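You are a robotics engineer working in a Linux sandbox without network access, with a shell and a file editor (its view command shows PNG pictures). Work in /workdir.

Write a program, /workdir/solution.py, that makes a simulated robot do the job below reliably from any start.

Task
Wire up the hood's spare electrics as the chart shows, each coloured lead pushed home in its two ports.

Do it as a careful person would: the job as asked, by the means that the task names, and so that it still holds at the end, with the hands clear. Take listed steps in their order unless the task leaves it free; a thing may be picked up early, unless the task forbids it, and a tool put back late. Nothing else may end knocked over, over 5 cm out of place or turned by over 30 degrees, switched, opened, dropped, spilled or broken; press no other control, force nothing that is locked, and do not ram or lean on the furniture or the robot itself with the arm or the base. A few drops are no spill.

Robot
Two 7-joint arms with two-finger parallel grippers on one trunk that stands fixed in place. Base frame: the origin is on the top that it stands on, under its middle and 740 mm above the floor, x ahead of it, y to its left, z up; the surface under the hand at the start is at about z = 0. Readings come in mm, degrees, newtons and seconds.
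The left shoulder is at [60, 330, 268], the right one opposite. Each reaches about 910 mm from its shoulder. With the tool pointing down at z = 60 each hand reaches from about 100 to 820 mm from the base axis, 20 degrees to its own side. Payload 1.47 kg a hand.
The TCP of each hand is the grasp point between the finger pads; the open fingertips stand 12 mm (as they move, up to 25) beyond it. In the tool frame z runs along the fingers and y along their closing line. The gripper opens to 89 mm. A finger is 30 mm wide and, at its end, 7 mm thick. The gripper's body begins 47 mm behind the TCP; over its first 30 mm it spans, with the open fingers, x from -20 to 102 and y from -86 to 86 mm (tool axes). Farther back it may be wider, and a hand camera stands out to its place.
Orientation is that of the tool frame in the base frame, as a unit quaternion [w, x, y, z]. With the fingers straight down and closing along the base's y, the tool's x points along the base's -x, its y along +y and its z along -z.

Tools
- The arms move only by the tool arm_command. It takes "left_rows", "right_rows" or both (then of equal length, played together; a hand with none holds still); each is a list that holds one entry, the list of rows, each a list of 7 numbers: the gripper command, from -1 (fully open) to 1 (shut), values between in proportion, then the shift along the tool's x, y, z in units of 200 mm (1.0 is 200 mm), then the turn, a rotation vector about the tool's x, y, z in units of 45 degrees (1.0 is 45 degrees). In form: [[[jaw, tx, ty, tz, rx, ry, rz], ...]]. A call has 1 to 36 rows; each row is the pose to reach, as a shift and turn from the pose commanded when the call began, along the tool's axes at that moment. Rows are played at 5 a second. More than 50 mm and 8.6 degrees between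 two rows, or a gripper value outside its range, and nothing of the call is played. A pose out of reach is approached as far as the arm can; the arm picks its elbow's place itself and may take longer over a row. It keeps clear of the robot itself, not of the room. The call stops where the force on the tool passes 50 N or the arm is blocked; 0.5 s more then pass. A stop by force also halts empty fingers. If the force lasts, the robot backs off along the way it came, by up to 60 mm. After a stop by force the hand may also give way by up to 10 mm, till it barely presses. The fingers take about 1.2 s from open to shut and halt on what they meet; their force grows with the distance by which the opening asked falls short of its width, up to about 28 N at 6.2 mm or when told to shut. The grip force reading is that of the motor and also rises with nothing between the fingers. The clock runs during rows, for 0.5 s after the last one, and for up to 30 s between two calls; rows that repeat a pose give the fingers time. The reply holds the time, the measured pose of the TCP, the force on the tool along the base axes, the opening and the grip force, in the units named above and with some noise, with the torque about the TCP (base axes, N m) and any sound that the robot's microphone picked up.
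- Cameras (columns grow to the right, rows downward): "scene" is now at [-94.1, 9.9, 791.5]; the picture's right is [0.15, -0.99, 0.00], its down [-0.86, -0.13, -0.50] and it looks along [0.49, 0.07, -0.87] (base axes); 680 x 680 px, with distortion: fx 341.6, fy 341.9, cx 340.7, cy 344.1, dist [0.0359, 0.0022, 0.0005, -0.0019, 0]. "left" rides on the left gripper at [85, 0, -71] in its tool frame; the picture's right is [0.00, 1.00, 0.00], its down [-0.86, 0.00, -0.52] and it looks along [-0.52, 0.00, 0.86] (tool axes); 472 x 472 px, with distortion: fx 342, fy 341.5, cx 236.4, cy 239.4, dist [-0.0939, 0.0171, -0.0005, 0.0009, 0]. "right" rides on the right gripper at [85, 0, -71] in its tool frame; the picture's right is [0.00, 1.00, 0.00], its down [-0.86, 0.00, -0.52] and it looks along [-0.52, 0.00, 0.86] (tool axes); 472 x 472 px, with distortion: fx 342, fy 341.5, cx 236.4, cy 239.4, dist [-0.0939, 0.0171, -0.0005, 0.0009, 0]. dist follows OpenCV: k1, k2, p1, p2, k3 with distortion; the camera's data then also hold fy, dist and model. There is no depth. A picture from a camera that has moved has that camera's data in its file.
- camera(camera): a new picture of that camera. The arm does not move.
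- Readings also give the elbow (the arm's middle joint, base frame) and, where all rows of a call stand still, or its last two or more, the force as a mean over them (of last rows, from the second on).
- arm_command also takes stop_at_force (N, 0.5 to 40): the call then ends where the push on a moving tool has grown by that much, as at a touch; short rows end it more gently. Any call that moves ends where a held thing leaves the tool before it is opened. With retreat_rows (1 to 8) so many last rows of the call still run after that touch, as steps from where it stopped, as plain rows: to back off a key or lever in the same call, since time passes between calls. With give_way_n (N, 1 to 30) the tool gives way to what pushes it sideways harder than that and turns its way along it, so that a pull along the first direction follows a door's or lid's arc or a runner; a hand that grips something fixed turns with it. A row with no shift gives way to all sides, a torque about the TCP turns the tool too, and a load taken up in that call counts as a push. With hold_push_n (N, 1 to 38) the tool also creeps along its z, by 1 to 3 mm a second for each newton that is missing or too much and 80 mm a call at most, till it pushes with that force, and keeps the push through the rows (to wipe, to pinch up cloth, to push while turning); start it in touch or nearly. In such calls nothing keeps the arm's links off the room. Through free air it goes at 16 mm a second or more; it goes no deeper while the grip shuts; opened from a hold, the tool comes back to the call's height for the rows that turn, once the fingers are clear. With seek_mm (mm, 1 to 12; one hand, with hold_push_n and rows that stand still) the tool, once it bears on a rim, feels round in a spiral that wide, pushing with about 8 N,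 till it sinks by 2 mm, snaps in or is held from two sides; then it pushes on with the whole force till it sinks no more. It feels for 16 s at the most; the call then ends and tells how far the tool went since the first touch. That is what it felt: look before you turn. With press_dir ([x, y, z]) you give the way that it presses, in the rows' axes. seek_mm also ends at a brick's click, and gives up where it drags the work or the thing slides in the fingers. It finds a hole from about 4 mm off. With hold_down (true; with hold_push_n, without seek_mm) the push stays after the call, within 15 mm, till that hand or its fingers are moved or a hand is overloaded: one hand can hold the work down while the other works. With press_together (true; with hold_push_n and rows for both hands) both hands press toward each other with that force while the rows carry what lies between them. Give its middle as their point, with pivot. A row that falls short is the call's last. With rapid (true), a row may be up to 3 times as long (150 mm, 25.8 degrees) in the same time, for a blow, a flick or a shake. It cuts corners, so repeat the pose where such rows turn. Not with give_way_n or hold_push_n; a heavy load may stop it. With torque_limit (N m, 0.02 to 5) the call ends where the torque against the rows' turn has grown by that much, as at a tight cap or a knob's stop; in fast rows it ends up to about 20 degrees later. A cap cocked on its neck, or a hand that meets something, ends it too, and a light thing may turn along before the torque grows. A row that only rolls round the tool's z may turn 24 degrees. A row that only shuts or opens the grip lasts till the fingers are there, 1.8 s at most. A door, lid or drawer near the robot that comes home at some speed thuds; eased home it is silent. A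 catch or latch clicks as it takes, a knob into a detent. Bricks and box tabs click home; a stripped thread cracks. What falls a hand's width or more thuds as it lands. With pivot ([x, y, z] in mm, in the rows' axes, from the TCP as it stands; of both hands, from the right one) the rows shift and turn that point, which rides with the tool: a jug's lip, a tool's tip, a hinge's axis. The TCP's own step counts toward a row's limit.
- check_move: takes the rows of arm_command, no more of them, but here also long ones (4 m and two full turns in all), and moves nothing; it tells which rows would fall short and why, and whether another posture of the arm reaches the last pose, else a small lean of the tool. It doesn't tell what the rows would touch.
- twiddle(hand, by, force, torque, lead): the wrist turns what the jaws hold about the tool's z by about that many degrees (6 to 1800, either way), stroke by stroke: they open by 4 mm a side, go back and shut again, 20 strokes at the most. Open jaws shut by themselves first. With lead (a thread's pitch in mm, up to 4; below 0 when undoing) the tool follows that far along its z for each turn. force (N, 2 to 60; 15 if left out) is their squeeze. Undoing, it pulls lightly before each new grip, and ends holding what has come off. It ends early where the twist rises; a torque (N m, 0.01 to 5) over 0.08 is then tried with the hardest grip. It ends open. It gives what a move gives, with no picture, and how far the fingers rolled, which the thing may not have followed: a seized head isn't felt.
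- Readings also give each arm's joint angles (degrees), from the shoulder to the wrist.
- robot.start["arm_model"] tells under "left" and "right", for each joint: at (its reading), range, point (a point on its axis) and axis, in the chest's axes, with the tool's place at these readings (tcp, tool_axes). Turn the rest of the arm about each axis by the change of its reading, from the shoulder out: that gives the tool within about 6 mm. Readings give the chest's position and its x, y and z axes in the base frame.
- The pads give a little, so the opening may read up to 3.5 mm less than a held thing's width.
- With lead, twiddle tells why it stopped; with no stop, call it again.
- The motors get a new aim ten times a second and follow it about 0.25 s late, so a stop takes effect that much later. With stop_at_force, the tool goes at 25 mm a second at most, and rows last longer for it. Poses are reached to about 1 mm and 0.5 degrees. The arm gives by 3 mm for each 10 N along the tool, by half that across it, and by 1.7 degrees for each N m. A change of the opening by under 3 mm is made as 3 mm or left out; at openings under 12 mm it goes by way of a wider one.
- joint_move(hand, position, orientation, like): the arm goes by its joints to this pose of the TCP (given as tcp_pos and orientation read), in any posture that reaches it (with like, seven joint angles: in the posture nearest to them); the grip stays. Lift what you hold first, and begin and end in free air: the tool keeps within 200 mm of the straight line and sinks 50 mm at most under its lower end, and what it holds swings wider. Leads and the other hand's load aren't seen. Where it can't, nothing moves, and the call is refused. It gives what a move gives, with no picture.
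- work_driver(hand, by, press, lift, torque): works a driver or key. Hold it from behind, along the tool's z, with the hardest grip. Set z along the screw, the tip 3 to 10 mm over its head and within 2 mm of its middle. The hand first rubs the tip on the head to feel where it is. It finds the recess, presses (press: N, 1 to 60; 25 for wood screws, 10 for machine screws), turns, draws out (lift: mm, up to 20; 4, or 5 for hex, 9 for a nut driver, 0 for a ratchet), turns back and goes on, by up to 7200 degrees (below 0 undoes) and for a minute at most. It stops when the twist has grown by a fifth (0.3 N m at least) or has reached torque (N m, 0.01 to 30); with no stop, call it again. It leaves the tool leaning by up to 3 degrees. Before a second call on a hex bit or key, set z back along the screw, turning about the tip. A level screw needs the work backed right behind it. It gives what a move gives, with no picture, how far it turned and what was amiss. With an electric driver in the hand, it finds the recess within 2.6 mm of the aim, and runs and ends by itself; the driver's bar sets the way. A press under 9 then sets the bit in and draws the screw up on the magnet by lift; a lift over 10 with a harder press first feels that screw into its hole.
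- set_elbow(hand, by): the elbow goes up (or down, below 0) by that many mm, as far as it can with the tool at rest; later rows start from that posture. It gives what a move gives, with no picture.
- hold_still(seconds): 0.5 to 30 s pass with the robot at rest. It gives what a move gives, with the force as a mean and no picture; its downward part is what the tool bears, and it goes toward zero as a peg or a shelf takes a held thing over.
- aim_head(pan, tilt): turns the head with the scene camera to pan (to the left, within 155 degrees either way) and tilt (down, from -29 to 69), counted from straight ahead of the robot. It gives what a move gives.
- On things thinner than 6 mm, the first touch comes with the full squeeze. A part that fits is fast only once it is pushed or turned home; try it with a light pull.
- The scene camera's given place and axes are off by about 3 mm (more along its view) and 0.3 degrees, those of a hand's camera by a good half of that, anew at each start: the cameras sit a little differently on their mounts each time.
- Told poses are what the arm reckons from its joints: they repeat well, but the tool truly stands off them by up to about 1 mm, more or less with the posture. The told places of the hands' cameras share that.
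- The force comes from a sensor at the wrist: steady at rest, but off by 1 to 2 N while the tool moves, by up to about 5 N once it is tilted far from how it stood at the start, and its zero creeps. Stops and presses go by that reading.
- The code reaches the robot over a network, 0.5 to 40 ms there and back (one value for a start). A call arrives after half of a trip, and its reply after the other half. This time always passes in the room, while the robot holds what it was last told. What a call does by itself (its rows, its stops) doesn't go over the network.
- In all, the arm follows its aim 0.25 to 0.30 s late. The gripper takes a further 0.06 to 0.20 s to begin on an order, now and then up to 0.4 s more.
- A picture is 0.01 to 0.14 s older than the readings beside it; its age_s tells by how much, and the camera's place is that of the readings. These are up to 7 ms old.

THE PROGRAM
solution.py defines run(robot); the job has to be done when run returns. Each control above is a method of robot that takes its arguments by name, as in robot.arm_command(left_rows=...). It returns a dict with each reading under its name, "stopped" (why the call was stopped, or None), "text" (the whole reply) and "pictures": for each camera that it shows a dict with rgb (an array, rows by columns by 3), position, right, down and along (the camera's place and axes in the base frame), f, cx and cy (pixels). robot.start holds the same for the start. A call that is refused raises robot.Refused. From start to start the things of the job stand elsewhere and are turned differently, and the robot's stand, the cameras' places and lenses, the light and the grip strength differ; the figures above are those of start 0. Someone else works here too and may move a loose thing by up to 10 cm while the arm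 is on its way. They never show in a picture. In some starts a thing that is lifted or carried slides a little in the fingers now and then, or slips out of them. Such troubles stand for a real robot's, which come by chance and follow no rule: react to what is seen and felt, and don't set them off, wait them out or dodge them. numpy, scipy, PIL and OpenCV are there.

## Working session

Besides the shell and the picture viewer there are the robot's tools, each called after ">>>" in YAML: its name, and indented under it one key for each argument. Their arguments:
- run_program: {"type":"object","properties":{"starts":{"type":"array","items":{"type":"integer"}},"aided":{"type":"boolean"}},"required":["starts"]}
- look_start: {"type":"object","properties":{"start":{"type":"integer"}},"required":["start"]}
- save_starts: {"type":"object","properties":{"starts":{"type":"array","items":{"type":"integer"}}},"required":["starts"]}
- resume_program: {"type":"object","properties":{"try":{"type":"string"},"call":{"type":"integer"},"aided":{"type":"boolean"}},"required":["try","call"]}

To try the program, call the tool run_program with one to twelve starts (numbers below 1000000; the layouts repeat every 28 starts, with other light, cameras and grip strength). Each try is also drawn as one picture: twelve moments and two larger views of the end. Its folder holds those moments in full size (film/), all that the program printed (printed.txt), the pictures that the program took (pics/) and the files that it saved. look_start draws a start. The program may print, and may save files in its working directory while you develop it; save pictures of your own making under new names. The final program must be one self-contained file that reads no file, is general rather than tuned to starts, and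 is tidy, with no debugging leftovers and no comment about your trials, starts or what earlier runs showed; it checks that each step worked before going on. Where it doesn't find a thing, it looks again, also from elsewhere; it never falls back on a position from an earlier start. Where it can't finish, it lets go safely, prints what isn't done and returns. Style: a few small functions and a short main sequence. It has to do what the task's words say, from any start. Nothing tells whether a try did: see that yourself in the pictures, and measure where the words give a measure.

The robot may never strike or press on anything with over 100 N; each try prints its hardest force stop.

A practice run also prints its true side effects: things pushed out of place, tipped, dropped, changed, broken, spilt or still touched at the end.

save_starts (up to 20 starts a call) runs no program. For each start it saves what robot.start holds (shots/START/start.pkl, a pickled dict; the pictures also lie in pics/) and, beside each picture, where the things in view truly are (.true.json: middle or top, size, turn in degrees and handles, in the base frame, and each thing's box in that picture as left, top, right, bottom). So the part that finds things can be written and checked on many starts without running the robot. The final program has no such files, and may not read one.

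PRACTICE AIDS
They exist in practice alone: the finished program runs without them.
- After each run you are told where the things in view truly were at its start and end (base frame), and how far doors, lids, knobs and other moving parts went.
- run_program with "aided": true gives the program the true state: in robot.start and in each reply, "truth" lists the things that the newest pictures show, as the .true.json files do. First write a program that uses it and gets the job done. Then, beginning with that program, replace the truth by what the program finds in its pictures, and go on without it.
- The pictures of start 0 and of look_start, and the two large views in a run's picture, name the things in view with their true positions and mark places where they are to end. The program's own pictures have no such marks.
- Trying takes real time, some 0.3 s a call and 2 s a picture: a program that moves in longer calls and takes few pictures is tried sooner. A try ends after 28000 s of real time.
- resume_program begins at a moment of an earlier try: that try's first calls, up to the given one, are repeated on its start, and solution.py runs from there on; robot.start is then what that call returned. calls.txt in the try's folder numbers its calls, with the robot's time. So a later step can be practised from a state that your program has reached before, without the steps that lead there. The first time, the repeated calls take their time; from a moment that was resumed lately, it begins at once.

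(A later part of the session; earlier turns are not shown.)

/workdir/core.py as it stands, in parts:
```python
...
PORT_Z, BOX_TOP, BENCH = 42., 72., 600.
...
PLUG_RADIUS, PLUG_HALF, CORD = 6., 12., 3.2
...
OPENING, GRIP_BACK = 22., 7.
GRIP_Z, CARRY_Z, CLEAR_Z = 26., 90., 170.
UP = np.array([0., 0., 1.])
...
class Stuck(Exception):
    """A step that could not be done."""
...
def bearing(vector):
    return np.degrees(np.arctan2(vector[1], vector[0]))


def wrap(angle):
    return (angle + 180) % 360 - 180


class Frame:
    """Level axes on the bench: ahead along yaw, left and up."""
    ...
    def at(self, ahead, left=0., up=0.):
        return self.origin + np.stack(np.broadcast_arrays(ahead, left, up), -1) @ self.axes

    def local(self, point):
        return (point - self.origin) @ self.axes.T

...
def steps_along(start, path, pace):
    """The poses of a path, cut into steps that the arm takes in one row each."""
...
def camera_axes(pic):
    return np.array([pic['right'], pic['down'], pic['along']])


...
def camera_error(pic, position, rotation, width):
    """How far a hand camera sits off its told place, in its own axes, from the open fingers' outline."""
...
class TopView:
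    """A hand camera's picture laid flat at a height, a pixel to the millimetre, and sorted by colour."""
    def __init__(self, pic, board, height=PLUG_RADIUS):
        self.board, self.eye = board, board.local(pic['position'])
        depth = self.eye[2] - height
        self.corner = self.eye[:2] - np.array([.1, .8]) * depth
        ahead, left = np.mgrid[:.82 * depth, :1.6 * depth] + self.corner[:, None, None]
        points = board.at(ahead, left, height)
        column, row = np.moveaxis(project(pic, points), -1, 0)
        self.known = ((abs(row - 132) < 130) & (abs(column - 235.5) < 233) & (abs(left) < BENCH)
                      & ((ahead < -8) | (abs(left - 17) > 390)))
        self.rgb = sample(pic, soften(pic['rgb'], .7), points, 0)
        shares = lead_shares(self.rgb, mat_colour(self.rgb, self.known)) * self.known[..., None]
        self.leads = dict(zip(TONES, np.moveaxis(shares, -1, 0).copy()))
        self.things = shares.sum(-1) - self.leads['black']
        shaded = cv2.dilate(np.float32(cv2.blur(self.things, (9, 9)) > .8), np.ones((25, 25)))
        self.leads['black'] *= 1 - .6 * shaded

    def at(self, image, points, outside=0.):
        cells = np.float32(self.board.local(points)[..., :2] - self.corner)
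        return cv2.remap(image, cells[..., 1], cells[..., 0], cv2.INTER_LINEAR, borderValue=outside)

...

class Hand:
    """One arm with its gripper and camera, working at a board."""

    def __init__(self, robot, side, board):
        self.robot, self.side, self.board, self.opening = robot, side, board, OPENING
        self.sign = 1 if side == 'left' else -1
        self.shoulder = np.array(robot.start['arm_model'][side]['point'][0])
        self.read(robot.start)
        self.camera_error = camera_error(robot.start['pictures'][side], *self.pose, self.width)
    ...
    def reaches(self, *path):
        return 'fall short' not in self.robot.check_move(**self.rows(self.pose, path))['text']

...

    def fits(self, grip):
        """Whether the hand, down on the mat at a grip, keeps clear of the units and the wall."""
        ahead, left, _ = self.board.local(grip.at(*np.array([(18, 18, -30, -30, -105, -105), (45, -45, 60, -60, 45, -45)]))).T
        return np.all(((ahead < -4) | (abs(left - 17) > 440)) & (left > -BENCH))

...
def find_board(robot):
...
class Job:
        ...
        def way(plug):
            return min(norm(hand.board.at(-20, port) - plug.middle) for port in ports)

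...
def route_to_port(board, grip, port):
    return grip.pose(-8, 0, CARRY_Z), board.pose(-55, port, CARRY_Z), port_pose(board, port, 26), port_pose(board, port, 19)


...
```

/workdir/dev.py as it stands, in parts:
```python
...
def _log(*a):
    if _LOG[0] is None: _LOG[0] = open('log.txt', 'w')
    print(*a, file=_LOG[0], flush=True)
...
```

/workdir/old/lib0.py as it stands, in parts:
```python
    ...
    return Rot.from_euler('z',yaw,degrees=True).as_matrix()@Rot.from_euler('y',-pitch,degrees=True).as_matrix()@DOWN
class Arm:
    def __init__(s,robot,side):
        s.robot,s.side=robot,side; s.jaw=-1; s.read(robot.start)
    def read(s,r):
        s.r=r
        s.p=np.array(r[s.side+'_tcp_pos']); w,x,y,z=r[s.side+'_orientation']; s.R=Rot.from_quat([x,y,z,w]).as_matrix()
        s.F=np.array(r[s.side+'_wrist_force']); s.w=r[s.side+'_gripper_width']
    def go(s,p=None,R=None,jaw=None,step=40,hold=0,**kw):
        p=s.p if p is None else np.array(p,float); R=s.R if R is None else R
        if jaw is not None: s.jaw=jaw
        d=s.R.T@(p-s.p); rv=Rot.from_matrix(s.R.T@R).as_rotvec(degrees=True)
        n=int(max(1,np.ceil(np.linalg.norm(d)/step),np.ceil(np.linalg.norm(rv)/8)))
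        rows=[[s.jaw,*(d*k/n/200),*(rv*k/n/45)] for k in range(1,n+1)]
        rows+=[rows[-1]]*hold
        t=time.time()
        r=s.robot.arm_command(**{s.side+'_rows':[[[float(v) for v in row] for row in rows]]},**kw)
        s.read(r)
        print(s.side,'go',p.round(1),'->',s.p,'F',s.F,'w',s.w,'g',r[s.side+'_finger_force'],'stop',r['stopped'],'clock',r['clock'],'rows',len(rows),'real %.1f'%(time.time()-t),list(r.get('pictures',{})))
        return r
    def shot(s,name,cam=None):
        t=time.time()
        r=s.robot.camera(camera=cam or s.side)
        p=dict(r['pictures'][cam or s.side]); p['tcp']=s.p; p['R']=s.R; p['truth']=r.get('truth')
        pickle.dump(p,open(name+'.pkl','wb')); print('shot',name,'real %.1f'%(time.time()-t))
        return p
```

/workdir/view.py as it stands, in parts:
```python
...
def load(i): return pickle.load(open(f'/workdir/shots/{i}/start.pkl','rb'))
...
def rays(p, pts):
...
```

```bash
cd /workdir && cut -c1-330 runs/009_start6/log.txt | tail -n +33 | grep -v '^  File\|^    '| head -32; echo; cut -c1-260 runs/009_start18/log.txt | sed -n '11,60p' | grep -v check; grep check runs/009_start18/log.txt | sed -n '4,9p;28,33p' | cut -c1-200
```

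```text
   #65 t43 L arm_c1 [-249.5, 400.3, 169.9] y0 w21.7 F[0, 0, 0] j[-19, 21, -172, -53, -52] el214 left joints allow a turn about the tool's z of: [120.0, -60.0]
   #66 t44 L joint [-180.3, 420.1, 299.7] y-0 w21.7 F[0, 0, 0] j[-12, 26, -174, -74, -42] el243 
   #67 t48 R joint [-93.3, 0.5, 379.8] y1 w21.7 F[0, 0, 0] j[38, -82, -171, -66, 46] el-202 
< read_chart right = {'green': [np.float64(300.0), np.float64(45.0)], 'purple': [np.float64(235.0), np.float64(15.0)], 'brown': [np.float64(360.0), np.float64(105.0)], 'pink': [np.float64(205.0), np.float64(75.0)], 'blue': [np.float64(330.0), np.float64(135.0)], 'red': [np.float64(-105.0), np.float64(-265.0)], 'white': [np.float
chart True
   #69 t50 R joint [-78.2, -45.3, 124.8] y0 w21.7 F[-1, 0, 0] j[39, -65, -156, -40, 34] el-185 
   #71 t52 R joint [-76.5, -255.2, 124.9] y0 w21.7 F[0, 0, 0] j[51, -109, -108, -47, -45] el-174 
ports [464.4  59.8   0. ] -0.07 0.6875
   #73 t54 R joint [-149.8, -110.3, 299.9] y-0 w21.7 F[0, 0, 0] j[14, -51, -169, -78, 37] el-286 
   #75 t58 R joint [-150.3, -369.4, 299.9] y0 w21.7 F[0, 0, 0] j[-15, 18, -176, -74, -2] el-367 
   #77 t60 R joint [-26.5, -29.6, 169.5] y-0 w21.7 F[0, 0, 0] j[50, -41, -149, -78, 26] el-185 
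   #79 t62 R joint [-50.6, -29.7, 170.1] y-0 w21.7 F[0, 0, 1] j[46, -41, -151, -74, 27] el-185 
reach -50 30  1 1 1 1 1 1 1 1 1
   #89 t63 R joint [-176.6, -30.3, 170.6] y-0 w21.7 F[0, 0, 0] j[29, -45, -158, -63, 38] el-217 
   #91 t64 R joint [-199.7, -30.3, 169.6] y-0 w21.7 F[0, 0, 0] j[26, -45, -159, -62, 42] el-224 
reach -200 30  1 1 1 1 1 1 1 1 1
   #101 t67 R joint [-26.8, -450.3, 170.2] y-0 w21.7 F[0, 0, 0] j[19, -38, -166, -59, -22] el-371 
   #103 t68 R joint [-50.1, -450.5, 169.7] y0 w21.7 F[0, 0, 0] j[14, -40, -169, -56, -21] el-376 
   check right hand would fall short: row 1, 2, 3 (row 1: joint 5, 7 at its end (1 is at the shoulder); short by 1.0 mm and 9.0 degrees; another posture of the arm reaches the last pose)
reach -50 450  0 1 1 1 1 1 1 1 1
   #113 joint_move REFUSED it found no way there; nothing moved
Traceback (most recent call last):
<run_path>.Stuck: a viewpoint is out of reach

real 135 s

   #9 t24 L joint [-75.3, 70.2, 124.8] y0 w22.0 F[0, 0, 0] j[54, -56, -154, -54, 45] el268 
   #11 t26 L joint [-75.4, 289.8, 124.9] y-0 w22.0 F[0, 0, 0] j[23, -76, -168, -29, 33] el391 
ports [ 463.6 -189.5    0. ] 0.04 1.0
   #13 t28 L joint [-150.4, 109.8, 299.6] y0 w22.0 F[0, 0, 0] j[43, -57, -145, -94, 38] el305 
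   #15 t31 L joint [-149.8, 369.7, 300.3] y-0 w22.0 F[0, 0, 0] j[-8, 34, -175, -74, 25] el491 
   #17 t36 L joint [-26.9, 29.9, 169.2] y-0 w22.0 F[0, 0, 0] j[40, 46, -29, 70, -111] el411 
   #19 t36 L joint [-49.9, 30.4, 169.9] y-0 w22.0 F[-1, 0, -1] j[37, 47, -28, 68, -109] el416 
reach -50 30  0 0 0 1 1 1 1 1 1
   #29 t41 L joint [-176.5, 30.5, 169.6] y0 w22.0 F[0, 0, 0] j[56, -41, -146, -82, 49] el264 
   #31 t42 L joint [-199.6, 29.8, 170.2] y0 w22.0 F[0, 0, 0] j[53, -42, -147, -80, 50] el266 
reach -200 30  1 1 1 1 1 1 1 1 0
   #41 t44 L joint [-27.2, 451.0, 170.1] y0 w22.0 F[1, 0, 0] j[17, -28, -170, -58, 1] el470 
   #43 t45 L joint [-49.9, 450.2, 169.6] y0 w22.0 F[0, 0, -1] j[12, -28, -173, -56, 4] el477 
reach -50 450  0 0 0 0 0 0 0 0 0
   #53 t47 L joint [-227.3, 399.8, 169.7] y-0 w22.0 F[0, 0, 0] j[-17, 20, -173, -53, 24] el509 
   #55 t48 L joint [-250.2, 400.2, 169.3] y-0 w22.0 F[0, 0, 0] j[-22, 20, -171, -53, 25] el514 
reach -250 400  0 0 0 0 0 0 0 0 0
   #65 t48 L arm_c1 [-250.2, 400.4, 170.3] y-0 w22.0 F[0, 0, 0] j[-22, 20, -171, -54, 25] el514 left joints allow a turn about the tool's z of: [200.0, -210.0]
   #66 t50 L joint [-180.2, 420.1, 299.9] y-0 w22.0 F[0, 0, 0] j[-17, 14, -176, -74, 18] el511 
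   #67 t52 R joint [-88.3, -1.9, 379.7] y1 w22.0 F[1, 2, 1] j[-40, 34, -163, -51, 5] el-51 
< read_chart right = {'green': [np.float64(300.0), np.float64(45.0)], 'purple': [np.float64(235.0), np.float64(15.0)], 'brown': [np.float64(360.0), np.float64(105.0)], 'pink': [np.float64(205.0), np.float64(75.0)], 'blue': [np.float64(330.0), np.float64(135.0)
chart True
   #69 t54 R joint [-73.0, -46.8, 124.2] y1 w22.0 F[0, 1, 1] j[-16, 57, -159, -22, -4] el-70 
   #71 t56 R joint [-70.5, -257.0, 125.3] y1 w22.0 F[0, 1, 1] j[-5, -37, -152, -24, -60] el-171 
ports [ 465.4 -188.8    0. ] -0.01 1.0
   #73 t58 R joint [-149.8, -109.9, 300.5] y-0 w22.0 F[0, 0, 0] j[-14, 18, -176, -75, 1] el-119 
   #75 t61 R joint [-149.9, -370.2, 299.8] y0 w22.0 F[0, 0, 0] j[7, -66, -174, -76, -49] el-169 
   #77 t64 R joint [-26.7, -30.8, 170.1] y0 w22.0 F[0, 0, 0] j[19, -26, -170, -59, 7] el-75 
   check left hand would fall short: row 1, 2, 3, 4 (row 1: joint 6, 7 at its end (1 is at the shoulder); short by 1.0 mm and 28.0 degrees; another posture of the arm reaches the last pose)
   check left hand would fall short: row 4, 5, 6 (row 4: the arm is stretched; short by 53.0 mm and 20.0 degrees; another posture of the arm reaches the last pose)
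   check left hand would fall short: row 4, 5, 6 (row 4: the arm is stretched; short by 53.0 mm and 15.0 degrees; another posture of the arm reaches the last pose)
   check left hand would fall short: row 4, 5, 6 (row 4: the arm is stretched; short by 53.0 mm and 11.0 degrees; another posture of the arm reaches the last pose)
   check left hand would fall short: row 4, 5, 6 (row 4: the arm is stretched; short by 49.0 mm and 5.0 degrees; another posture of the arm reaches the last pose)
   check left hand would fall short: row 4, 5, 6 (row 4: the arm is stretched; short by 53.0 mm and 0.0 degrees; another posture of the arm reaches the last pose)
```

View /workdir/runs/009_start18/film.png

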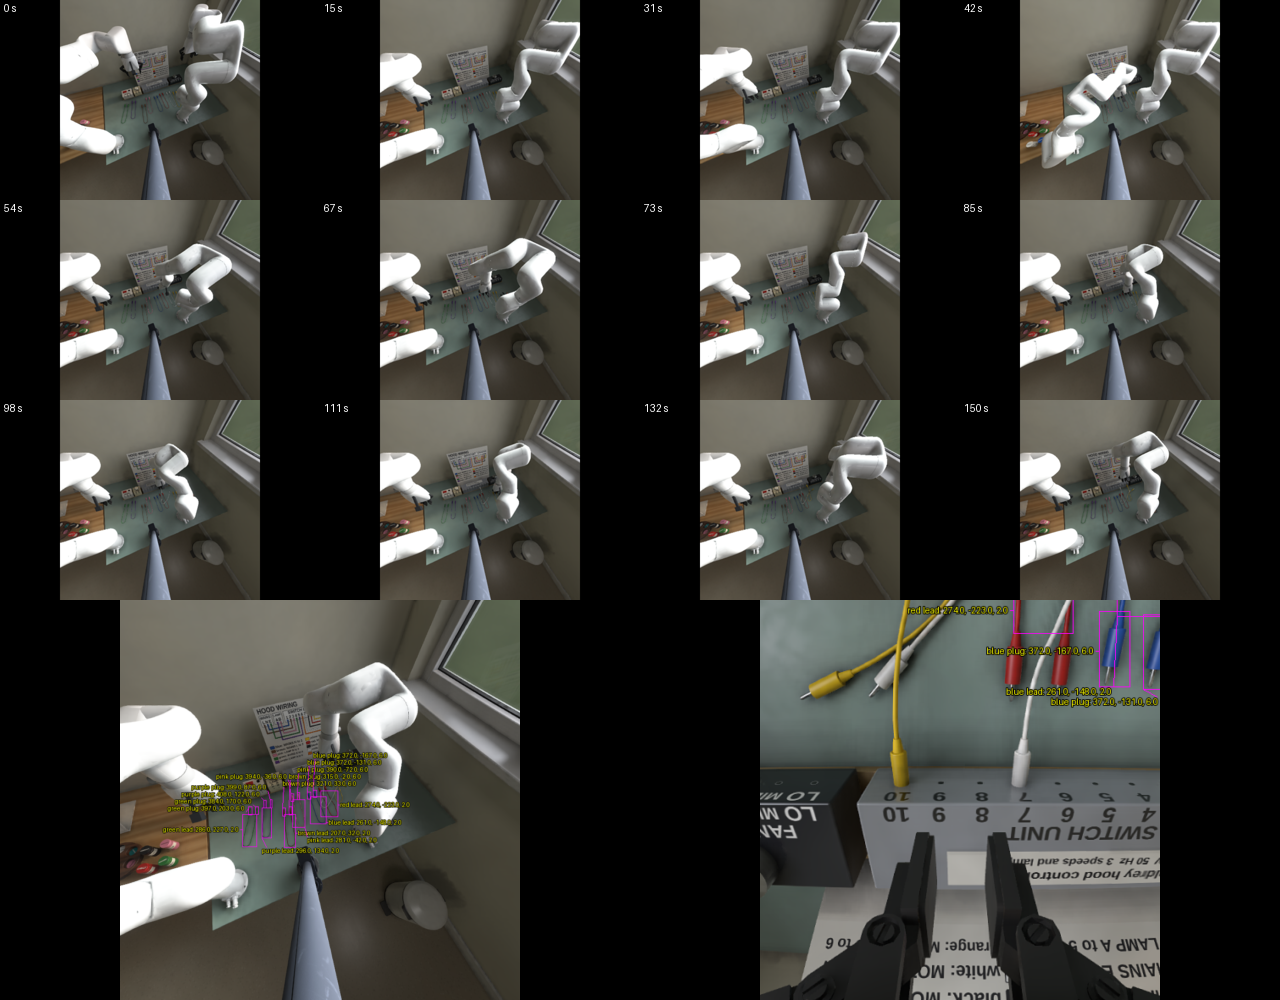

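```bash
cd /workdir && python - <<'E'
s=open('core.py').read()
a=s.index('class Hand:'); b=s.index('    def fits(self, grip):')
s=s[:a]+'''class Arm:
    """An arm's kinematics, to try out postures before the arm takes them."""

    def __init__(self, model, chest):
        self.rest, (self.low, self.high) = np.radians(model['at']), np.radians(model['range']).T
        self.points, self.tcp = np.add(model['point'], chest), np.add(model['tcp'], chest)
        self.axes = model['axis'] / norm(model['axis'], axis=1, keepdims=True)
        self.tool = np.transpose(model['tool_axes'])

    def forward(self, angles):
        """The tool's place and axes, and each joint's place and axis."""
        turned, shift, joints = np.eye(3), np.zeros(3), []
        turns = Rotation.from_rotvec(self.axes * (angles - self.rest)[:, None]).as_matrix()
        for point, axis, turn in zip(self.points, self.axes, turns):
            joints.append((turned @ point + shift, turned @ axis))
            shift, turned = shift + turned @ (point - turn @ point), turned @ turn
        return turned @ self.tcp + shift, turned @ self.tool, *np.swapaxes(joints, 0, 1)

    def follow(self, angles, poses):
        """The postures that take the tool through poses with the least joint motion; None if out of reach."""
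        postures = []
        for goal, facing in poses:
            for _ in range(30):
                tcp, tool, places, axes = self.forward(angles)
                error = np.r_[goal - tcp, 300 * Rotation.from_matrix(facing.as_matrix() @ tool.T).as_rotvec()]
                if norm(error) < 1:
                    break
                jacobian, free = np.vstack([np.cross(axes, tcp - places).T, 300 * axes.T]), np.ones(7)
                for _ in range(2):
                    moving = jacobian * free
                    change = moving.T @ np.linalg.solve(moving @ moving.T + 30 * np.eye(6), error)
                    free *= (angles + change > self.low) & (angles + change < self.high)
                angles = np.clip(angles + change / max(1, 3 * abs(change).max()), self.low, self.high)
            else:
                return None
            postures.append(angles)
        return postures

    def postures(self, pose):
        """Upright postures for a pose: the wrist straight or folded over, and wound either way."""
        azimuth = bearing(pose[0] - self.points[0])
        for twist, bend, roll in ((0, 50, 130), (0, 50, -130), (165, -50, 0), (-165, -50, 0)):
            found = [np.radians([0, 10, 0, 120, twist, bend, roll])]
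            for _ in range(2):
                seed = found[0].copy()
                seed[[0, 2, 4]] = np.radians([azimuth * self.axes[0, 2], 0, twist])
                found = self.follow(seed, [pose])
                if not found:
                    break
            else:
                yield found[0]

    def strain(self, postures, board):
        """How awkward postures are: above 1, the arm comes too near the wall, the chart or the robot."""
        tcp, tool, places, _ = map(np.array, zip(*map(self.forward, postures)))
        base, elbow = self.points[0], places[:, 3]
        parts = np.array([*np.linspace(elbow, places[:, 5], 4), places[:, 6], tcp, tcp + tool @ (70, 0, -70)])
        radii = np.array([105, 90, 75, 65, 55, 30, 40])[:, None]
        ahead, left, up = np.moveaxis(board.local(parts), -1, 0)
        gaps = np.array([left + BENCH, np.maximum(110 + .36 * up - ahead, abs(left) - 300),
                         norm(parts[..., :2], axis=-1) + 0, norm((parts - base * (1, -1, 1))[..., :2], axis=-1) - 50]) - radii
        own = norm((parts[-2:] - base)[..., :2], axis=-1) - 110
        sideways = np.cross(UP, tcp - base)
        swing = abs(np.sum((elbow - base) * sideways, -1)) / norm(sideways, axis=-1)
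        return max(1 - min(gaps.min(), own.min()) / 60, swing.max() / 290)


class Hand:
    """One arm with its gripper and camera, working at a board."""

    def __init__(self, robot, side, board):
        self.robot, self.side, self.board, self.opening = robot, side, board, OPENING
        self.sign = 1 if side == 'left' else -1
        self.arm = Arm(robot.start['arm_model'][side], robot.start['chest position'])
        self.read(robot.start)
        self.camera_error = camera_error(robot.start['pictures'][side], *self.aim, self.width)

    def read(self, reply, aim=None):
        """Take in a reply; tells whether the tool got to its aim, which later rows then count from."""
        position, orientation, angles, self.width = (reply[f'{self.side}_{name}'] for name in (
            'tcp_pos', 'orientation', 'joint angles', 'gripper_width'))
        self.angles, self.text = np.radians(angles), reply['text']
        pose = np.array(position), Rotation.from_quat(np.roll(orientation, -1))
        there = (aim is not None and not reply['stopped'] and norm(pose[0] - aim[0]) < 8
                 and (pose[1].inv() * aim[1]).magnitude() < .05)
        self.aim = aim if there else pose
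        return there

    def move(self, *path, opening=None, pace=45, **options):
        """Go straight from pose to pose; tells whether the last one was reached."""
        self.opening = self.opening if opening is None else opening
        steps = steps_along(self.aim, path or [self.aim], pace)
        while steps:
            call, steps, origin, back = steps[:36], steps[36:], self.aim[0], self.aim[1].inv()
            rows = [np.r_[1 - self.opening / 44.7, back.apply(p - origin) / 200,
                          (back * r).as_rotvec(degrees=True) / 45].tolist() for p, r in call]
            if not self.read(self.robot.arm_command(**{self.side + '_rows': [rows]}, **options), call[-1]):
                return False
        return True

    def rise(self):
        if self.aim[0][2] < CLEAR_Z - 10:
            self.move((np.r_[self.aim[0][:2], CLEAR_Z], self.aim[1]))

    def plan(self, path):
        """The postures in which the arm can begin a path and go through it, the easiest first."""
        choices = []
        for posture in self.arm.postures(path[0]):
            along = self.arm.follow(posture, steps_along(path[0], path, 45))
            if along:
                strain = self.arm.strain([*np.linspace(self.angles, posture, 9)[1:], *along], self.board)
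                choices += [(strain + .1 * abs(posture - self.angles)[4:].max(), posture)] * int(strain < 1)
        return [posture for _, posture in sorted(choices, key=lambda choice: choice[0])]

    def travel(self, *path):
        """Go through free air to a path's first pose, in a posture that suits the whole path."""
        for posture in self.plan(path):
            try:
                self.robot.joint_move(hand=self.side, position=path[0][0].tolist(), like=np.degrees(posture).tolist(),
                                      orientation=np.roll(path[0][1].as_quat(), 1).tolist())
            except self.robot.Refused:
                continue
            if self.read(self.robot.hold_still(seconds=.5), path[0]):
                return True
        return False

    def park(self):
        self.rise()
        self.travel(self.board.pose(-150, 420 * self.sign, 300))

    def picture(self, *poses):
        """A picture from the first of these poses that the arm reaches."""
        if not any(map(self.travel, poses)):
            raise Stuck('a viewpoint is out of reach')
        pic = dict(self.robot.camera(camera=self.side)['pictures'][self.side])
        pic['position'] = pic['position'] + self.camera_error @ camera_axes(pic)
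        return pic

    def look_down(self, place, up=CLEAR_Z, height=PLUG_RADIUS):
        """The view from above of a place before the board."""
        poses = (Frame(place, self.board.yaw + turn).pose(75 - up / 3, 0, up) for turn in (0, 50, -50, 100, -100))
        return TopView(self.picture(*poses), self.board, height)

'''+s[b:]
s=s.replace('''        depth = self.eye[2] - height
        self.corner = self.eye[:2] - np.array([.1, .8]) * depth
        ahead, left = np.mgrid[:.82 * depth, :1.6 * depth] + self.corner[:, None, None]
''','''        rays = [(x, y, 1) for x in (-.72, .72) for y in (-.74, .08)] @ camera_axes(pic) @ board.axes.T
        corners = (self.eye + rays * (height - self.eye[2]) / rays[:, 2:])[:, :2]
        self.corner = corners.min(0)
        ahead, left = np.indices(np.ptp(corners, axis=0).astype(int)) + self.corner[:, None, None]
''')
open('core.py','w').write(s)
E
cat > t1.py <<'E'
from core import *
from view import *
import time
np.set_printoptions(precision=0,suppress=True,linewidth=170)
class R: pass
def fam(q): return 'F'+'+-'[int(q[4]<0)] if q[5]<0 else 'N'+'+-'[int(q[6]<0)]
for st in (6,0,1,2,18,8):
    r=R(); r.start=load(st); B=find_board(r); print(st,B.origin.round(),round(B.yaw,1))
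    for side in ('left','right'):
        h=Hand(r,side,B); t=time.time(); o=''
        def go(p):
            q=h.plan([p])
            if q: h.angles=q[0]
            return fam(q[0]) if q else '--'
        print(' ',side,'park',go(B.pose(-150,420*h.sign,300)),'chart',go(B.pose(-90,0,380,42)),'ports',[go(B.pose(-75,v*h.sign,125,25)) for v in (60,280)],'survey',[go(B.pose(-155,v*h.sign,300)) for v in (110,370)])
        for a,v in ((-60,30),(-200,30),(-110,230),(-60,450),(-200,430)):
            o+=go(B.pose(a+18,v*h.sign,170))+':'
            for yaw in (-135,-90,-45,0,45,90,135):
                g=Frame(B.at(a,h.sign*v),B.yaw+h.sign*yaw); path=(g.pose(0,0,CLEAR_Z),g.pose(0,0,GRIP_Z),*route_to_port(B,g,h.sign*(15 if v>100 else 325)))
                q=h.plan(path)
                o+=' %s%d'%(fam(q[0]),10*h.arm.strain(h.arm.follow(q[0],steps_along(path[0],path,45)),B)) if q else ' ---'
            o+=' | '
        print('  ',o,round((time.time()-t)/35,2))
E
python t1.py
```

```text
6 [461.  61.   0.] 0.1
  left park F+ chart F+ ports ['F+', 'F+'] survey ['F+', 'N+']
   N-: N+0 F-2 F-1 N-2 N-2 N-2 N-2 | N-: N+0 F+2 N-2 N-2 N-2 N-2 N+2 | N-: F+2 F+2 F+2 N-0 N-0 N-0 N-0 | F+: F+0 F+0 F+1 F+1 F+2 N-1 N-0 | F+: F+4 F+4 F+5 F+3 F+3 N-1 N-0 |  0.05
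  right park N+ chart F+ ports ['F+', 'F+'] survey ['F+', 'F+']
   F+: F+0 F+0 F+0 F+1 F+1 F+2 N+0 | F+: F+1 F+1 F+0 F+0 F+1 F+1 N+1 | F+: F+1 F+1 F+1 F+1 F+2 N-0 N-0 | F+: F+5 F+4 F+4 F+4 F+4 F+4 F+4 | --: --- --- --- --- --- --- --- |  0.05
0 [462.  12.   0.] 0.3
  left park N+ chart F+ ports ['F+', 'F+'] survey ['F+', 'F+']
   F+: F+1 F+1 F+1 F+1 F+1 F+1 N-1 | F+: N+0 F+1 F+1 F+1 F+1 F+2 N+2 | F+: F+2 F+2 F+2 F+3 N-0 N-0 N-0 | F+: F+0 F+0 F+1 F+1 F+1 F+2 N-1 | N+: --- F-6 F-5 F-5 F-4 F-2 N-0 |  0.05
  right park N+ chart F+ ports ['F+', 'F+'] survey ['F+', 'F+']
   F+: F+1 F+1 F+1 F+1 F+1 F+1 N-0 | F+: F+0 F+0 F+0 F+0 F+0 F+1 N+1 | F+: F+2 F+2 F+2 F+2 N-0 N-0 N-0 | F+: F+0 F+4 F+1 F+1 F+1 F+2 F+3 | F+: --- --- --- --- --- F+3 F+4 |  0.05
1 [420. -36.   0.] 0.2
  left park N+ chart F+ ports ['F+', 'F+'] survey ['F+', '--']
   F+: F+1 F+1 F+1 F+1 F+1 F+1 N+1 | F+: F+0 F+0 F+0 F+0 F+0 F+0 N+3 | F+: F+2 F+2 F+2 F+3 F+3 N-0 N-0 | F+: F-2 F+2 F+2 F+3 F+3 N-1 N-1 | F+: F-5 --- --- --- --- F-3 F-3 |  0.05
  right park N+ chart F+ ports ['F+', 'F+'] survey ['N-', 'N+']
   N-: N+0 F-1 F-1 N-2 N-1 N-2 N-2 | N-: N+0 F+2 N-1 N-2 N-2 N-3 N+4 | N-: F+5 F-5 F-4 N-0 N-0 N-0 N-0 | N+: --- --- --- N-6 N-1 N-0 N-0 | N+: --- --- --- --- N-7 N-1 N-1 |  0.05
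2 [466. -84.   0.] 0.5
  left park -- chart N- ports ['N-', 'N-'] survey ['N-', 'N-']
   N-: F-3 F-1 N-1 N-0 N-0 N-0 N+0 | N-: F+1 F+1 N-0 N-0 N-0 N-0 N+0 | N-: F+1 F+1 F+1 N-0 N-0 N-0 N-0 | N-: F+1 F+1 F+1 N-3 N-1 N-1 N-1 | --: F-7 F-5 --- --- N-3 N-3 N-3 |  0.05
  right park F+ chart F+ ports ['F+', 'F+'] survey ['F+', 'F+']
   F+: F+1 F+1 F+0 F+0 F+1 F+1 F+1 | F+: N+0 F+2 F+2 F+3 F+4 F+4 N+4 | F+: F+2 F+2 F+2 F+3 N-0 N-0 N-0 | F+: F+1 F+4 F+1 F+1 F+1 F+2 F+3 | F+: F+3 F+2 F+2 F+3 F+3 F+4 F+4 |  0.05
18 [ 465. -191.    0.] 0.7
  left park N- chart N- ports ['N-', 'N-'] survey ['N-', 'N-']
   N-: N+6 N+6 N-0 N-0 N-0 N-0 N+0 | N-: F+0 F+0 N-0 N-0 N-0 N-0 N+0 | N-: --- N-9 --- N-0 N-0 N-0 N+1 | N-: --- --- N-7 N-1 N-1 N-1 N-1 | N-: --- --- --- N-2 N-0 N-0 N-0 |  0.05
  right park N+ chart F+ ports ['F+', 'N+'] survey ['N-', 'F+']
   F+: F+0 F+0 F+0 F+0 F+1 F+1 F+2 | F+: F+1 F+2 N+1 F+4 F+5 F+6 N-5 | F+: F+2 F+2 F+2 F+2 N-0 N-0 N-0 | N+: N+4 N+4 N+3 N+3 N+4 N-0 N-0 | N+: N-4 N+4 N+4 N+3 N+3 N-1 N-0 |  0.05
8 [390. -11.   0.] 45.0
  left park -- chart N- ports ['N-', 'N-'] survey ['N-', '--']
   N-: F+2 F+2 F+2 F+2 F+3 F-5 --- | N-: F+2 F+2 F+3 F+3 F+3 --- --- | N-: F+2 N-0 N-0 N-0 N-0 N+0 N+0 | --: --- --- --- --- --- --- --- | N-: N-3 N-1 N-6 N-9 N+9 N+4 N+3 |  0.05
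  right park N+ chart N+ ports ['N+', 'N+'] survey ['N+', 'N+']
   N+: N+1 N+1 N+1 N+0 F+1 F+1 F+2 | N+: N+0 N+0 N+0 N+1 F-2 F-3 F-2 | N+: N+2 N+2 N+2 N+2 F-1 F-1 F-1 | N+: N-2 N+4 N+2 N+1 N+1 N-2 N-2 | N+: N-2 N+2 N+2 N+2 N+1 N-2 N-2 |  0.05
```

```bash
cd /workdir && cat > t2.py <<'E'
from core import *
from view import *
np.set_printoptions(precision=0,suppress=True,linewidth=170)
class R: pass
def fam(q): return 'F'+'+-'[int(q[4]<0)] if q[5]<0 else 'N'+'+-'[int(q[6]<0)]
def why(arm,postures,board):
        tcp, tool, places, _ = map(np.array, zip(*map(arm.forward, postures)))
        base, elbow = arm.points[0], places[:, 3]
        parts = np.array([*np.linspace(elbow, places[:, 5], 4), places[:, 6], tcp, tcp + tool @ (70, 0, -70)])
        radii = np.array([105, 90, 75, 65, 55, 30, 40])[:, None]
        ahead, left, up = np.moveaxis(board.local(parts), -1, 0)
        gaps = np.array([left + BENCH, np.maximum(110 + .36 * up - ahead, abs(left) - 300),
                         norm(parts[..., :2], axis=-1) + 0, norm((parts - base * (1, -1, 1))[..., :2], axis=-1) - 50]) - radii
        own = norm((parts[-2:] - base)[..., :2], axis=-1) - 110
        sideways = np.cross(UP, tcp - base)
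        swing = abs(np.sum((elbow - base) * sideways, -1)) / norm(sideways, axis=-1)
        return gaps.min((1,2)), round(own.min()), round(swing.max()), round(tcp[:,2].min()), round(norm(tcp-np.linspace(tcp[0],tcp[-1],len(tcp)),axis=1).max())
if __name__=='__main__':
  r=R(); r.start=load(0); B=find_board(r); h=Hand(r,'right',B)
  for yaw in (0,-45):
    g=Frame(B.at(-200,-430),yaw); path=(g.pose(0,0,CLEAR_Z),g.pose(0,0,GRIP_Z),*route_to_port(B,g,-15))
    for q in h.arm.postures(path[0]):
        al=h.arm.follow(q,steps_along(path[0],path,45)); print(fam(q),np.degrees(q),al and why(h.arm,al,B))
  for p in ((400,-300,170),(400,-300,300),(300,-300,170),(300,-300,300)):
    Q=list(h.arm.postures(Frame(p,0).pose(0,0,p[2]))); print(p,[(fam(q),np.degrees(q)) for q in Q])
    for i,q in enumerate(Q):
        for q2 in Q[i+1:]: print('  ',fam(q),fam(q2),why(h.arm,np.linspace(q,q2,13),B))
E
python t2.py
```

```text
N+ [-24. -51.   0. 166.   0.  65. 156.] (array([115., 140., -67., 218.]), 40, 260, 26, 158)
F- [  83.   32. -126.  144. -150.  -59.  -64.] (array([ 35., 118.,  56., 264.]), 40, 142, 26, 158)
N+ [  62.  118. -132.  157.   61.  131.  130.] (array([115., 140., -58., 221.]), 44, 277, 26, 156)
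N- [ -23.  -51.   -0.  166.   -0.   65. -158.] (array([115., 140., 175., 344.]), 44, 50, 26, 156)
F- [ -44.  -15.   17.  142. -175.  -52.   14.] (array([ 39., 119.,  84., 289.]), 44, 107, 26, 156)
(400, -300, 170) [('N+', array([-33., -26.,  36., 147.,  18.,  56., 170.])), ('N-', array([   6.,  -21.,   -1.,  148.,   -0.,   53., -175.])), ('F+', array([-30.,  10.,  40., 117., 172., -55.,  13.])), ('F-', array([  40.,   10.,  -40.,  117., -172.,  -55.,   -3.]))]
   N+ N- (array([149., 155., 151., 434.]), 161, 79, 170, 8)
   N+ F+ (array([138.,  43., 151., 434.]), 161, 79, 170, 237)
   N+ F- (array([153.,  47., 151., 434.]), 161, 79, 170, 259)
   N- F+ (array([ 95.,  35., 218., 492.]), 162, 25, 168, 238)
   N- F- (array([142.,  44., 228., 478.]), 162, 25, 168, 238)
   F+ F- (array([ 31.,  50., 228., 459.]), 162, 31, 170, 478)
(400, -300, 300) [('N+', array([-24., -30.,  23., 130.,  11.,  77., 174.])), ('N-', array([   7.,  -27.,   -1.,  131.,   -1.,   76., -174.])), ('F+', array([-65.,  10.,  79., 102., 170., -76.,  16.])), ('F-', array([  75.,   10.,  -79.,  102., -170.,  -76.,   -6.]))]
   N+ N- (array([145., 202., 166., 451.]), 162, 67, 300, 5)
   N+ F+ (array([122.,  41., 163., 445.]), 162, 73, 289, 300)
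   N+ F- (array([110.,  58., 166., 451.]), 162, 67, 289, 315)
   N- F+ (array([111.,  44., 197., 473.]), 162, 39, 288, 304)
   N- F- (array([120.,  46., 206., 463.]), 162, 39, 288, 303)
   F+ F- (array([ 14., 179., 206., 453.]), 162, 39, 300, 475)
(300, -300, 170) [('N+', array([  90.,  117., -131.,  154.,   64.,  132.,  116.])), ('N-', array([   7.,  -46.,   -0.,  164.,   -0.,   62., -173.])), ('F+', array([-95.,  28., 120., 140., 151., -58.,  44.])), ('F-', array([ -33.,  -13.,   34.,  138., -171.,  -53.,   -5.]))]
   N+ N- (array([ 86., 297.,   9., 230.]), -59, 292, 81, 222)
   N+ F+ (array([-32., 208.,   9., 231.]), -72, 295, -216, 467)
   N+ F- (array([-122.,   88.,    9.,  231.]), 28, 288, -85, 398)
   N- F+ (array([ 36.,  96., 165., 446.]), 63, 123, 102, 198)
   N- F- (array([134., 139., 181., 462.]), 63, 61, 168, 245)
   F+ F- (array([ 36.,  62., 193., 397.]), 63, 123, 170, 431)
(300, -300, 300) [('N-', array([   8.,  -48.,   -0.,  144.,   -0.,   84., -173.])), ('F+', array([ 29., -17., -16., 122., 175., -75.,  14.]))]
   N- F+ (array([ 92., 167., 250., 493.]), 63, 53, 299, 327)
```

```bash
cd /workdir && python - <<'E'
s=open('core.py').read()
s=s.replace("def follow(self, angles, poses):","def follow(self, angles, poses, ease=(1,) * 7):")
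s=s.replace("300 * axes.T]), np.ones(7)","300 * axes.T]), np.array(ease, float)")
s=s.replace("change = moving.T @ np.linalg.solve","change = free * (moving.T @ np.linalg.solve").replace("30 * np.eye(6), error)","30 * np.eye(6), error))")
a=s.index("        azimuth = bearing(pose[0] - self.points[0])"); b=s.index("    def strain(self, postures, board)")
s=s[:a]+'''        azimuth = bearing(pose[0] - self.points[0]) * self.axes[0, 2]
        for twist, bend in ((0, 50), (172, -50), (-172, -50)):
            _, tool, _, axes = self.forward(np.radians([azimuth, 10, 0, 120, twist, bend, 0]))
            roll = wrap((bearing(pose[1].apply((0, 1, 0))) - bearing(tool[:, 1])) * np.sign(axes[6, 2]))
            for winding in (roll - 360, roll, roll + 360):
                if abs(winding) < 210:
                    seed = np.radians([azimuth, 10, 0, 120, twist, bend, np.clip(winding, -170, 170)])
                    yield from self.follow(seed, [pose], (1, 1, .4, 1, .3, 1, 1)) or []

'''+s[b:]
s=s.replace("self.arm.strain([*np.linspace(self.angles, posture, 9)[1:], *along], self.board)","self.arm.strain(along, self.board)")
open('core.py','w').write(s)
E
python t2.py | grep -v '^   '; python t1.py
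cat > exp.py <<'E'

def _run(robot):
    B = find_board(robot)
    L, R = hands = [Hand(robot, s, B) for s in ('left', 'right')]
    for h in hands:
        h.move(opening=OPENING); h.park(); _log(np.degrees(h.plan([h.aim])[0]).round(), np.degrees(h.angles).round())
    h = R
    for a, v, z in ((-150, -530, 60), (-60, -520, 45), (-60, -520, 30), (-60, -520, 23)):
        p = B.pose(a, v, z); q = h.plan([B.pose(a, v + 60, z)]) or [h.angles]
        try:
            r = robot.joint_move(hand='right', position=p[0].tolist(), orientation=np.roll(p[1].as_quat(), 1).tolist(), like=np.degrees(q[0] if z == 60 else h.angles).tolist()); h.read(r, p)
        except robot.Refused: pass
    h.rise()
    for a, v in ((-50, -30), (-200, -30), (-50, -450), (-150, -400)):
        p = B.pose(a, v, 170)
        for q in h.plan([p]):
            try:
                r = robot.joint_move(hand='right', position=p[0].tolist(), orientation=np.roll(p[1].as_quat(), 1).tolist(), like=np.degrees(q).tolist()); h.read(r, p)
                _log(np.degrees(q).round(), np.degrees(h.angles).round())
            except robot.Refused: _log(np.degrees(q).round())
E
cat core.py dev.py exp.py > solution.py
```

```text
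N- [  20.  -64.  -39.  164.  -36.   77. -170.] (array([ 22., 140., 125., 344.]), 40, 194, 26, 158)
N+ [-24. -51.   0. 166.  -0.  65. 156.] (array([115., 140., -66., 218.]), 40, 260, 26, 158)
F+ [ -2. -15. -18. 142. 174. -52. -16.] None
F- [ -45.  -15.   18.  142. -174.  -52.  -31.] (array([ 39., 118.,  61., 269.]), 40, 133, 26, 158)
N- [ -23.  -51.    0.  166.    0.   65. -158.] (array([115., 140., 174., 344.]), 44, 51, 26, 156)
N+ [-64. -63.  37. 164.  33.  75. 171.] (array([115., 140., -65., 220.]), 44, 291, 26, 156)
F+ [ -2. -15. -18. 142. 174. -52.  29.] None
F- [ -45.  -15.   18.  142. -174.  -52.   14.] (array([ 39., 119.,  84., 289.]), 44, 107, 26, 156)
(400, -300, 170) [('N-', array([  14.,  -21.,   -9.,  148.,   -4.,   53., -172.])), ('N+', array([-30., -25.,  34., 147.,  17.,  55., 171.])), ('F+', array([-29.,  10.,  38., 117., 173., -55.,  13.])), ('F-', array([  39.,   10.,  -38.,  117., -173.,  -55.,   -3.]))]
(400, -300, 300) [('N-', array([  18.,  -27.,  -10.,  131.,   -5.,   76., -170.])), ('N+', array([-34., -32.,  30., 130.,  16.,  79., 169.])), ('F+', array([-63.,   9.,  76., 102., 171., -76.,  15.])), ('F-', array([  73.,    9.,  -76.,  102., -171.,  -76.,   -5.]))]
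(300, -300, 170) [('N-', array([   7.,  -46.,   -0.,  164.,   -0.,   62., -173.])), ('N+', array([-16., -49.,  22., 163.,  18.,  65., 171.])), ('F+', array([ 48., -13., -35., 138., 171., -53.,  19.])), ('F-', array([ -33.,  -13.,   35.,  138., -171.,  -53.,   -5.]))]
(300, -300, 300) [('N-', array([   7.,  -48.,   -0.,  144.,   -0.,   84., -173.])), ('N+', array([-15., -50.,  14., 143.,  11.,  86., 174.])), ('F+', array([ 30., -18., -18., 122., 175., -75.,  15.])), ('F-', array([ -16.,  -18.,   18.,  122., -175.,  -75.,   -1.]))]
6 [461.  61.   0.] 0.1
  left park F- chart N- ports ['N-', 'F-'] survey ['F-', 'F-']
   F-: N+0 N+0 F-1 F-1 F-0 F-0 F-0 | F-: N+0 N+0 F-3 F-2 F-2 F-2 F-2 | F-: F-5 F-4 F-4 F-3 F-2 N-0 N-0 | F-: F-2 F-1 F-0 F-0 F-0 F-0 F-0 | F-: F+4 F-5 F-5 F-4 F-3 N-1 N-0 |  0.04
  right park N- chart N- ports ['N-', 'N-'] survey ['N-', 'N-']
   N-: F+0 F+0 N-2 N-0 N-0 N-0 N+0 | N-: F+0 F+0 N-0 N-0 N-0 N-0 N+1 | N-: F+1 F+1 F+1 N-0 N-0 N-0 N-0 | F+: F+4 F+4 F+4 F+4 N-1 N-1 N-1 | F+: F-6 F-5 F-5 F-6 F-3 N-5 F-2 |  0.04
0 [462.  12.   0.] 0.3
  left park F- chart N- ports ['N-', 'F-'] survey ['F-', 'F-']
   F-: N+0 N+0 F-1 F-1 F-0 F-0 F-0 | F-: N+0 N+0 F-2 F-1 F-1 F-1 F-2 | F-: F-5 F-4 F-3 F-3 N-0 N-0 N-0 | F-: F-2 F-1 F-0 F-0 F-0 F-0 F-0 | F-: --- F-6 F-5 F-4 F-3 N-1 N-0 |  0.04
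  right park F- chart N- ports ['N-', 'F-'] survey ['F-', 'F-']
   F-: N+1 F-2 F-1 F-0 F-0 F-0 F-0 | F-: N+1 F-2 F-1 F-1 F-0 F-0 F-2 | F-: F-4 F-3 F-3 F-2 F-2 N-0 N-0 | F-: F-3 F-4 F-3 F-3 F-3 N-1 N-1 | F-: --- F-6 F-5 F-4 F-3 N-1 N-0 |  0.05
1 [420. -36.   0.] 0.2
  left park N- chart N- ports ['N-', 'F+'] survey ['F+', 'F+']
   F+: F+0 F+0 F+0 F+0 F+0 F+1 N+1 | F+: F+0 F+0 F+0 F+0 F+0 F+0 N+3 | F+: F+2 F+2 F+2 F+3 N-0 N-0 N-0 | F+: F+2 F+2 F+2 F+3 F+3 N-1 N-1 | F+: F-7 --- --- --- --- F-3 F-3 |  0.04
  right park F- chart N- ports ['N-', 'F-'] survey ['F-', 'F-']
   F-: N+0 F-1 F-1 F-1 F-0 F-0 F-0 | F-: N+0 N+1 F-2 F-2 F-2 F-2 F-2 | F-: F-8 F-5 F-4 F-3 N-0 N-0 N-0 | N+: F+1 F+4 F+1 F+2 F+2 N-0 N-0 | N+: F+5 F+5 F+5 F+7 F+7 N-1 N-1 |  0.04
2 [466. -84.   0.] 0.5
  left park N- chart N- ports ['N-', 'N-'] survey ['N-', 'N-']
   N-: F+0 F+0 N-1 N-0 N-0 N-0 N+0 | N-: F+0 F+0 N-0 N-0 N-0 N-0 N+0 | N-: F+1 F+1 F+1 N-0 N-0 N-0 N-0 | N-: F+1 F+1 F-2 N-3 N-1 N-1 N-1 | N-: F-7 F-5 F-4 F-7 N-3 N-2 N-2 |  0.04
  right park F- chart N- ports ['N-', 'F-'] survey ['F-', 'F-']
   F-: N+0 N+0 F-1 F-1 F-0 F-0 F-0 | F-: N+0 N+0 F-3 F-3 F-2 F-2 F-2 | F-: F-5 F-5 F-4 F-3 F-2 N-0 N-0 | N+: F+1 F+4 F+1 F+1 F+1 F+2 N-0 | N+: F+2 F+2 F+2 F+3 F+3 N-1 N-0 |  0.04
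18 [ 465. -191.    0.] 0.7
  left park N- chart N- ports ['N-', 'N-'] survey ['N-', 'N-']
   N-: N+6 N+6 N-0 N-0 N-0 N-0 N+0 | N-: F+0 F+0 N-0 N-0 N-0 N-0 N+0 | N-: --- --- --- N-0 N-0 N-0 N+1 | N-: --- --- --- N-1 N-1 N-1 N-1 | N-: --- --- N-5 N-2 N-0 N-0 N-0 |  0.04
  right park N+ chart F+ ports ['F+', 'N+'] survey ['N+', 'N+']
   F+: N+0 F+1 F+1 F+1 F+1 F+1 F+2 | F+: N+0 N+0 F+3 F+4 F+5 F+6 F-2 | F+: F+2 F+2 F+2 F+2 N-0 N-0 N-0 | N+: N+4 N+4 N+3 N+3 N+4 N-0 N-0 | N+: N-4 N+4 N+4 N+3 N+3 N-1 N-0 |  0.04
8 [390. -11.   0.] 45.0
  left park N- chart N- ports ['N-', 'N-'] survey ['N-', 'N-']
   N-: F+2 F+2 F+2 F+2 F+3 F-5 --- | N-: F+2 F+2 F+3 F+3 F+3 --- --- | N-: F+2 N-0 N-0 N-0 N-0 N+0 N+0 | --: --- --- --- --- --- --- --- | N-: N-3 N-1 N-6 N-9 N+9 N+4 N+3 |  0.04
  right park N+ chart N+ ports ['N+', 'N+'] survey ['N+', 'N+']
   N+: N+1 N+1 N+1 N+0 F-0 F-0 F-0 | N+: N+0 N+0 N+0 N+1 F-2 F-2 F-2 | N+: N+2 N+2 N+2 N+2 F-0 F-0 F-0 | N+: N-2 N+4 N+2 N+1 N+1 N-2 N-2 | N+: N-2 N+2 N+2 N+2 N+1 F+2 F+2 |  0.04
```

>>> run_program:
  starts: [6]

```text
start 6: the program ran to its end; ended at 78 s after 23 calls; force stops 4, the hardest at 65 N; side effects: none; picture: runs/010_start6/film.png
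truly, at the start (base frame, mm): green lead middle [217.0, 410.0, 3.0]; green plug middle [330.0, 417.0, 6.0], turned 85.0 degrees; green plug middle [326.0, 382.0, 6.0], turned 83.0 degrees; purple lead middle [308.0, 374.0, 2.0]; purple plug middle [414.0, 414.0, 6.0], turned 101.0 degrees; purple plug middle [421.0, 379.0, 6.0], turned 101.0 degrees; brown lead middle [233.0, 270.0, 2.0]; brown plug middle [344.0, 295.0, 6.0], turned 94.0 degrees; brown plug middle [346.0, 259.0, 6.0], turned 94.0 degrees; pink lead middle [256.0, 209.0, 2.0]; pink plug middle [368.0, 215.0, 6.0], turned 84.0 degrees; pink plug middle [365.0, 179.0, 6.0], turned 84.0 degrees; blue lead middle [254.0, 130.0, 2.0]; blue plug middle [366.0, 116.0, 6.0], turned 74.0 degrees; blue plug middle [356.0, 81.0, 6.0], turned 74.0 degrees; red lead middle [311.0, 1.0, 2.0]
truly, at the end (base frame, mm): green lead middle [217.0, 410.0, 3.0]; green plug middle [330.0, 417.0, 6.0], turned 85.0 degrees; green plug middle [326.0, 382.0, 6.0], turned 83.0 degrees; purple lead middle [308.0, 374.0, 2.0]; purple plug middle [414.0, 414.0, 6.0], turned 101.0 degrees; purple plug middle [421.0, 379.0, 6.0], turned 101.0 degrees; brown lead middle [233.0, 270.0, 2.0]; brown plug middle [344.0, 295.0, 6.0], turned 94.0 degrees; brown plug middle [346.0, 259.0, 6.0], turned 94.0 degrees; pink lead middle [256.0, 209.0, 2.0]; pink plug middle [368.0, 215.0, 6.0], turned 84.0 degrees; pink plug middle [365.0, 179.0, 6.0], turned 84.0 degrees; blue lead middle [254.0, 130.0, 2.0]; blue plug middle [366.0, 116.0, 6.0], turned 74.0 degrees; blue plug middle [356.0, 81.0, 6.0], turned 74.0 degrees; red lead middle [311.0, 1.0, 2.0]
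```

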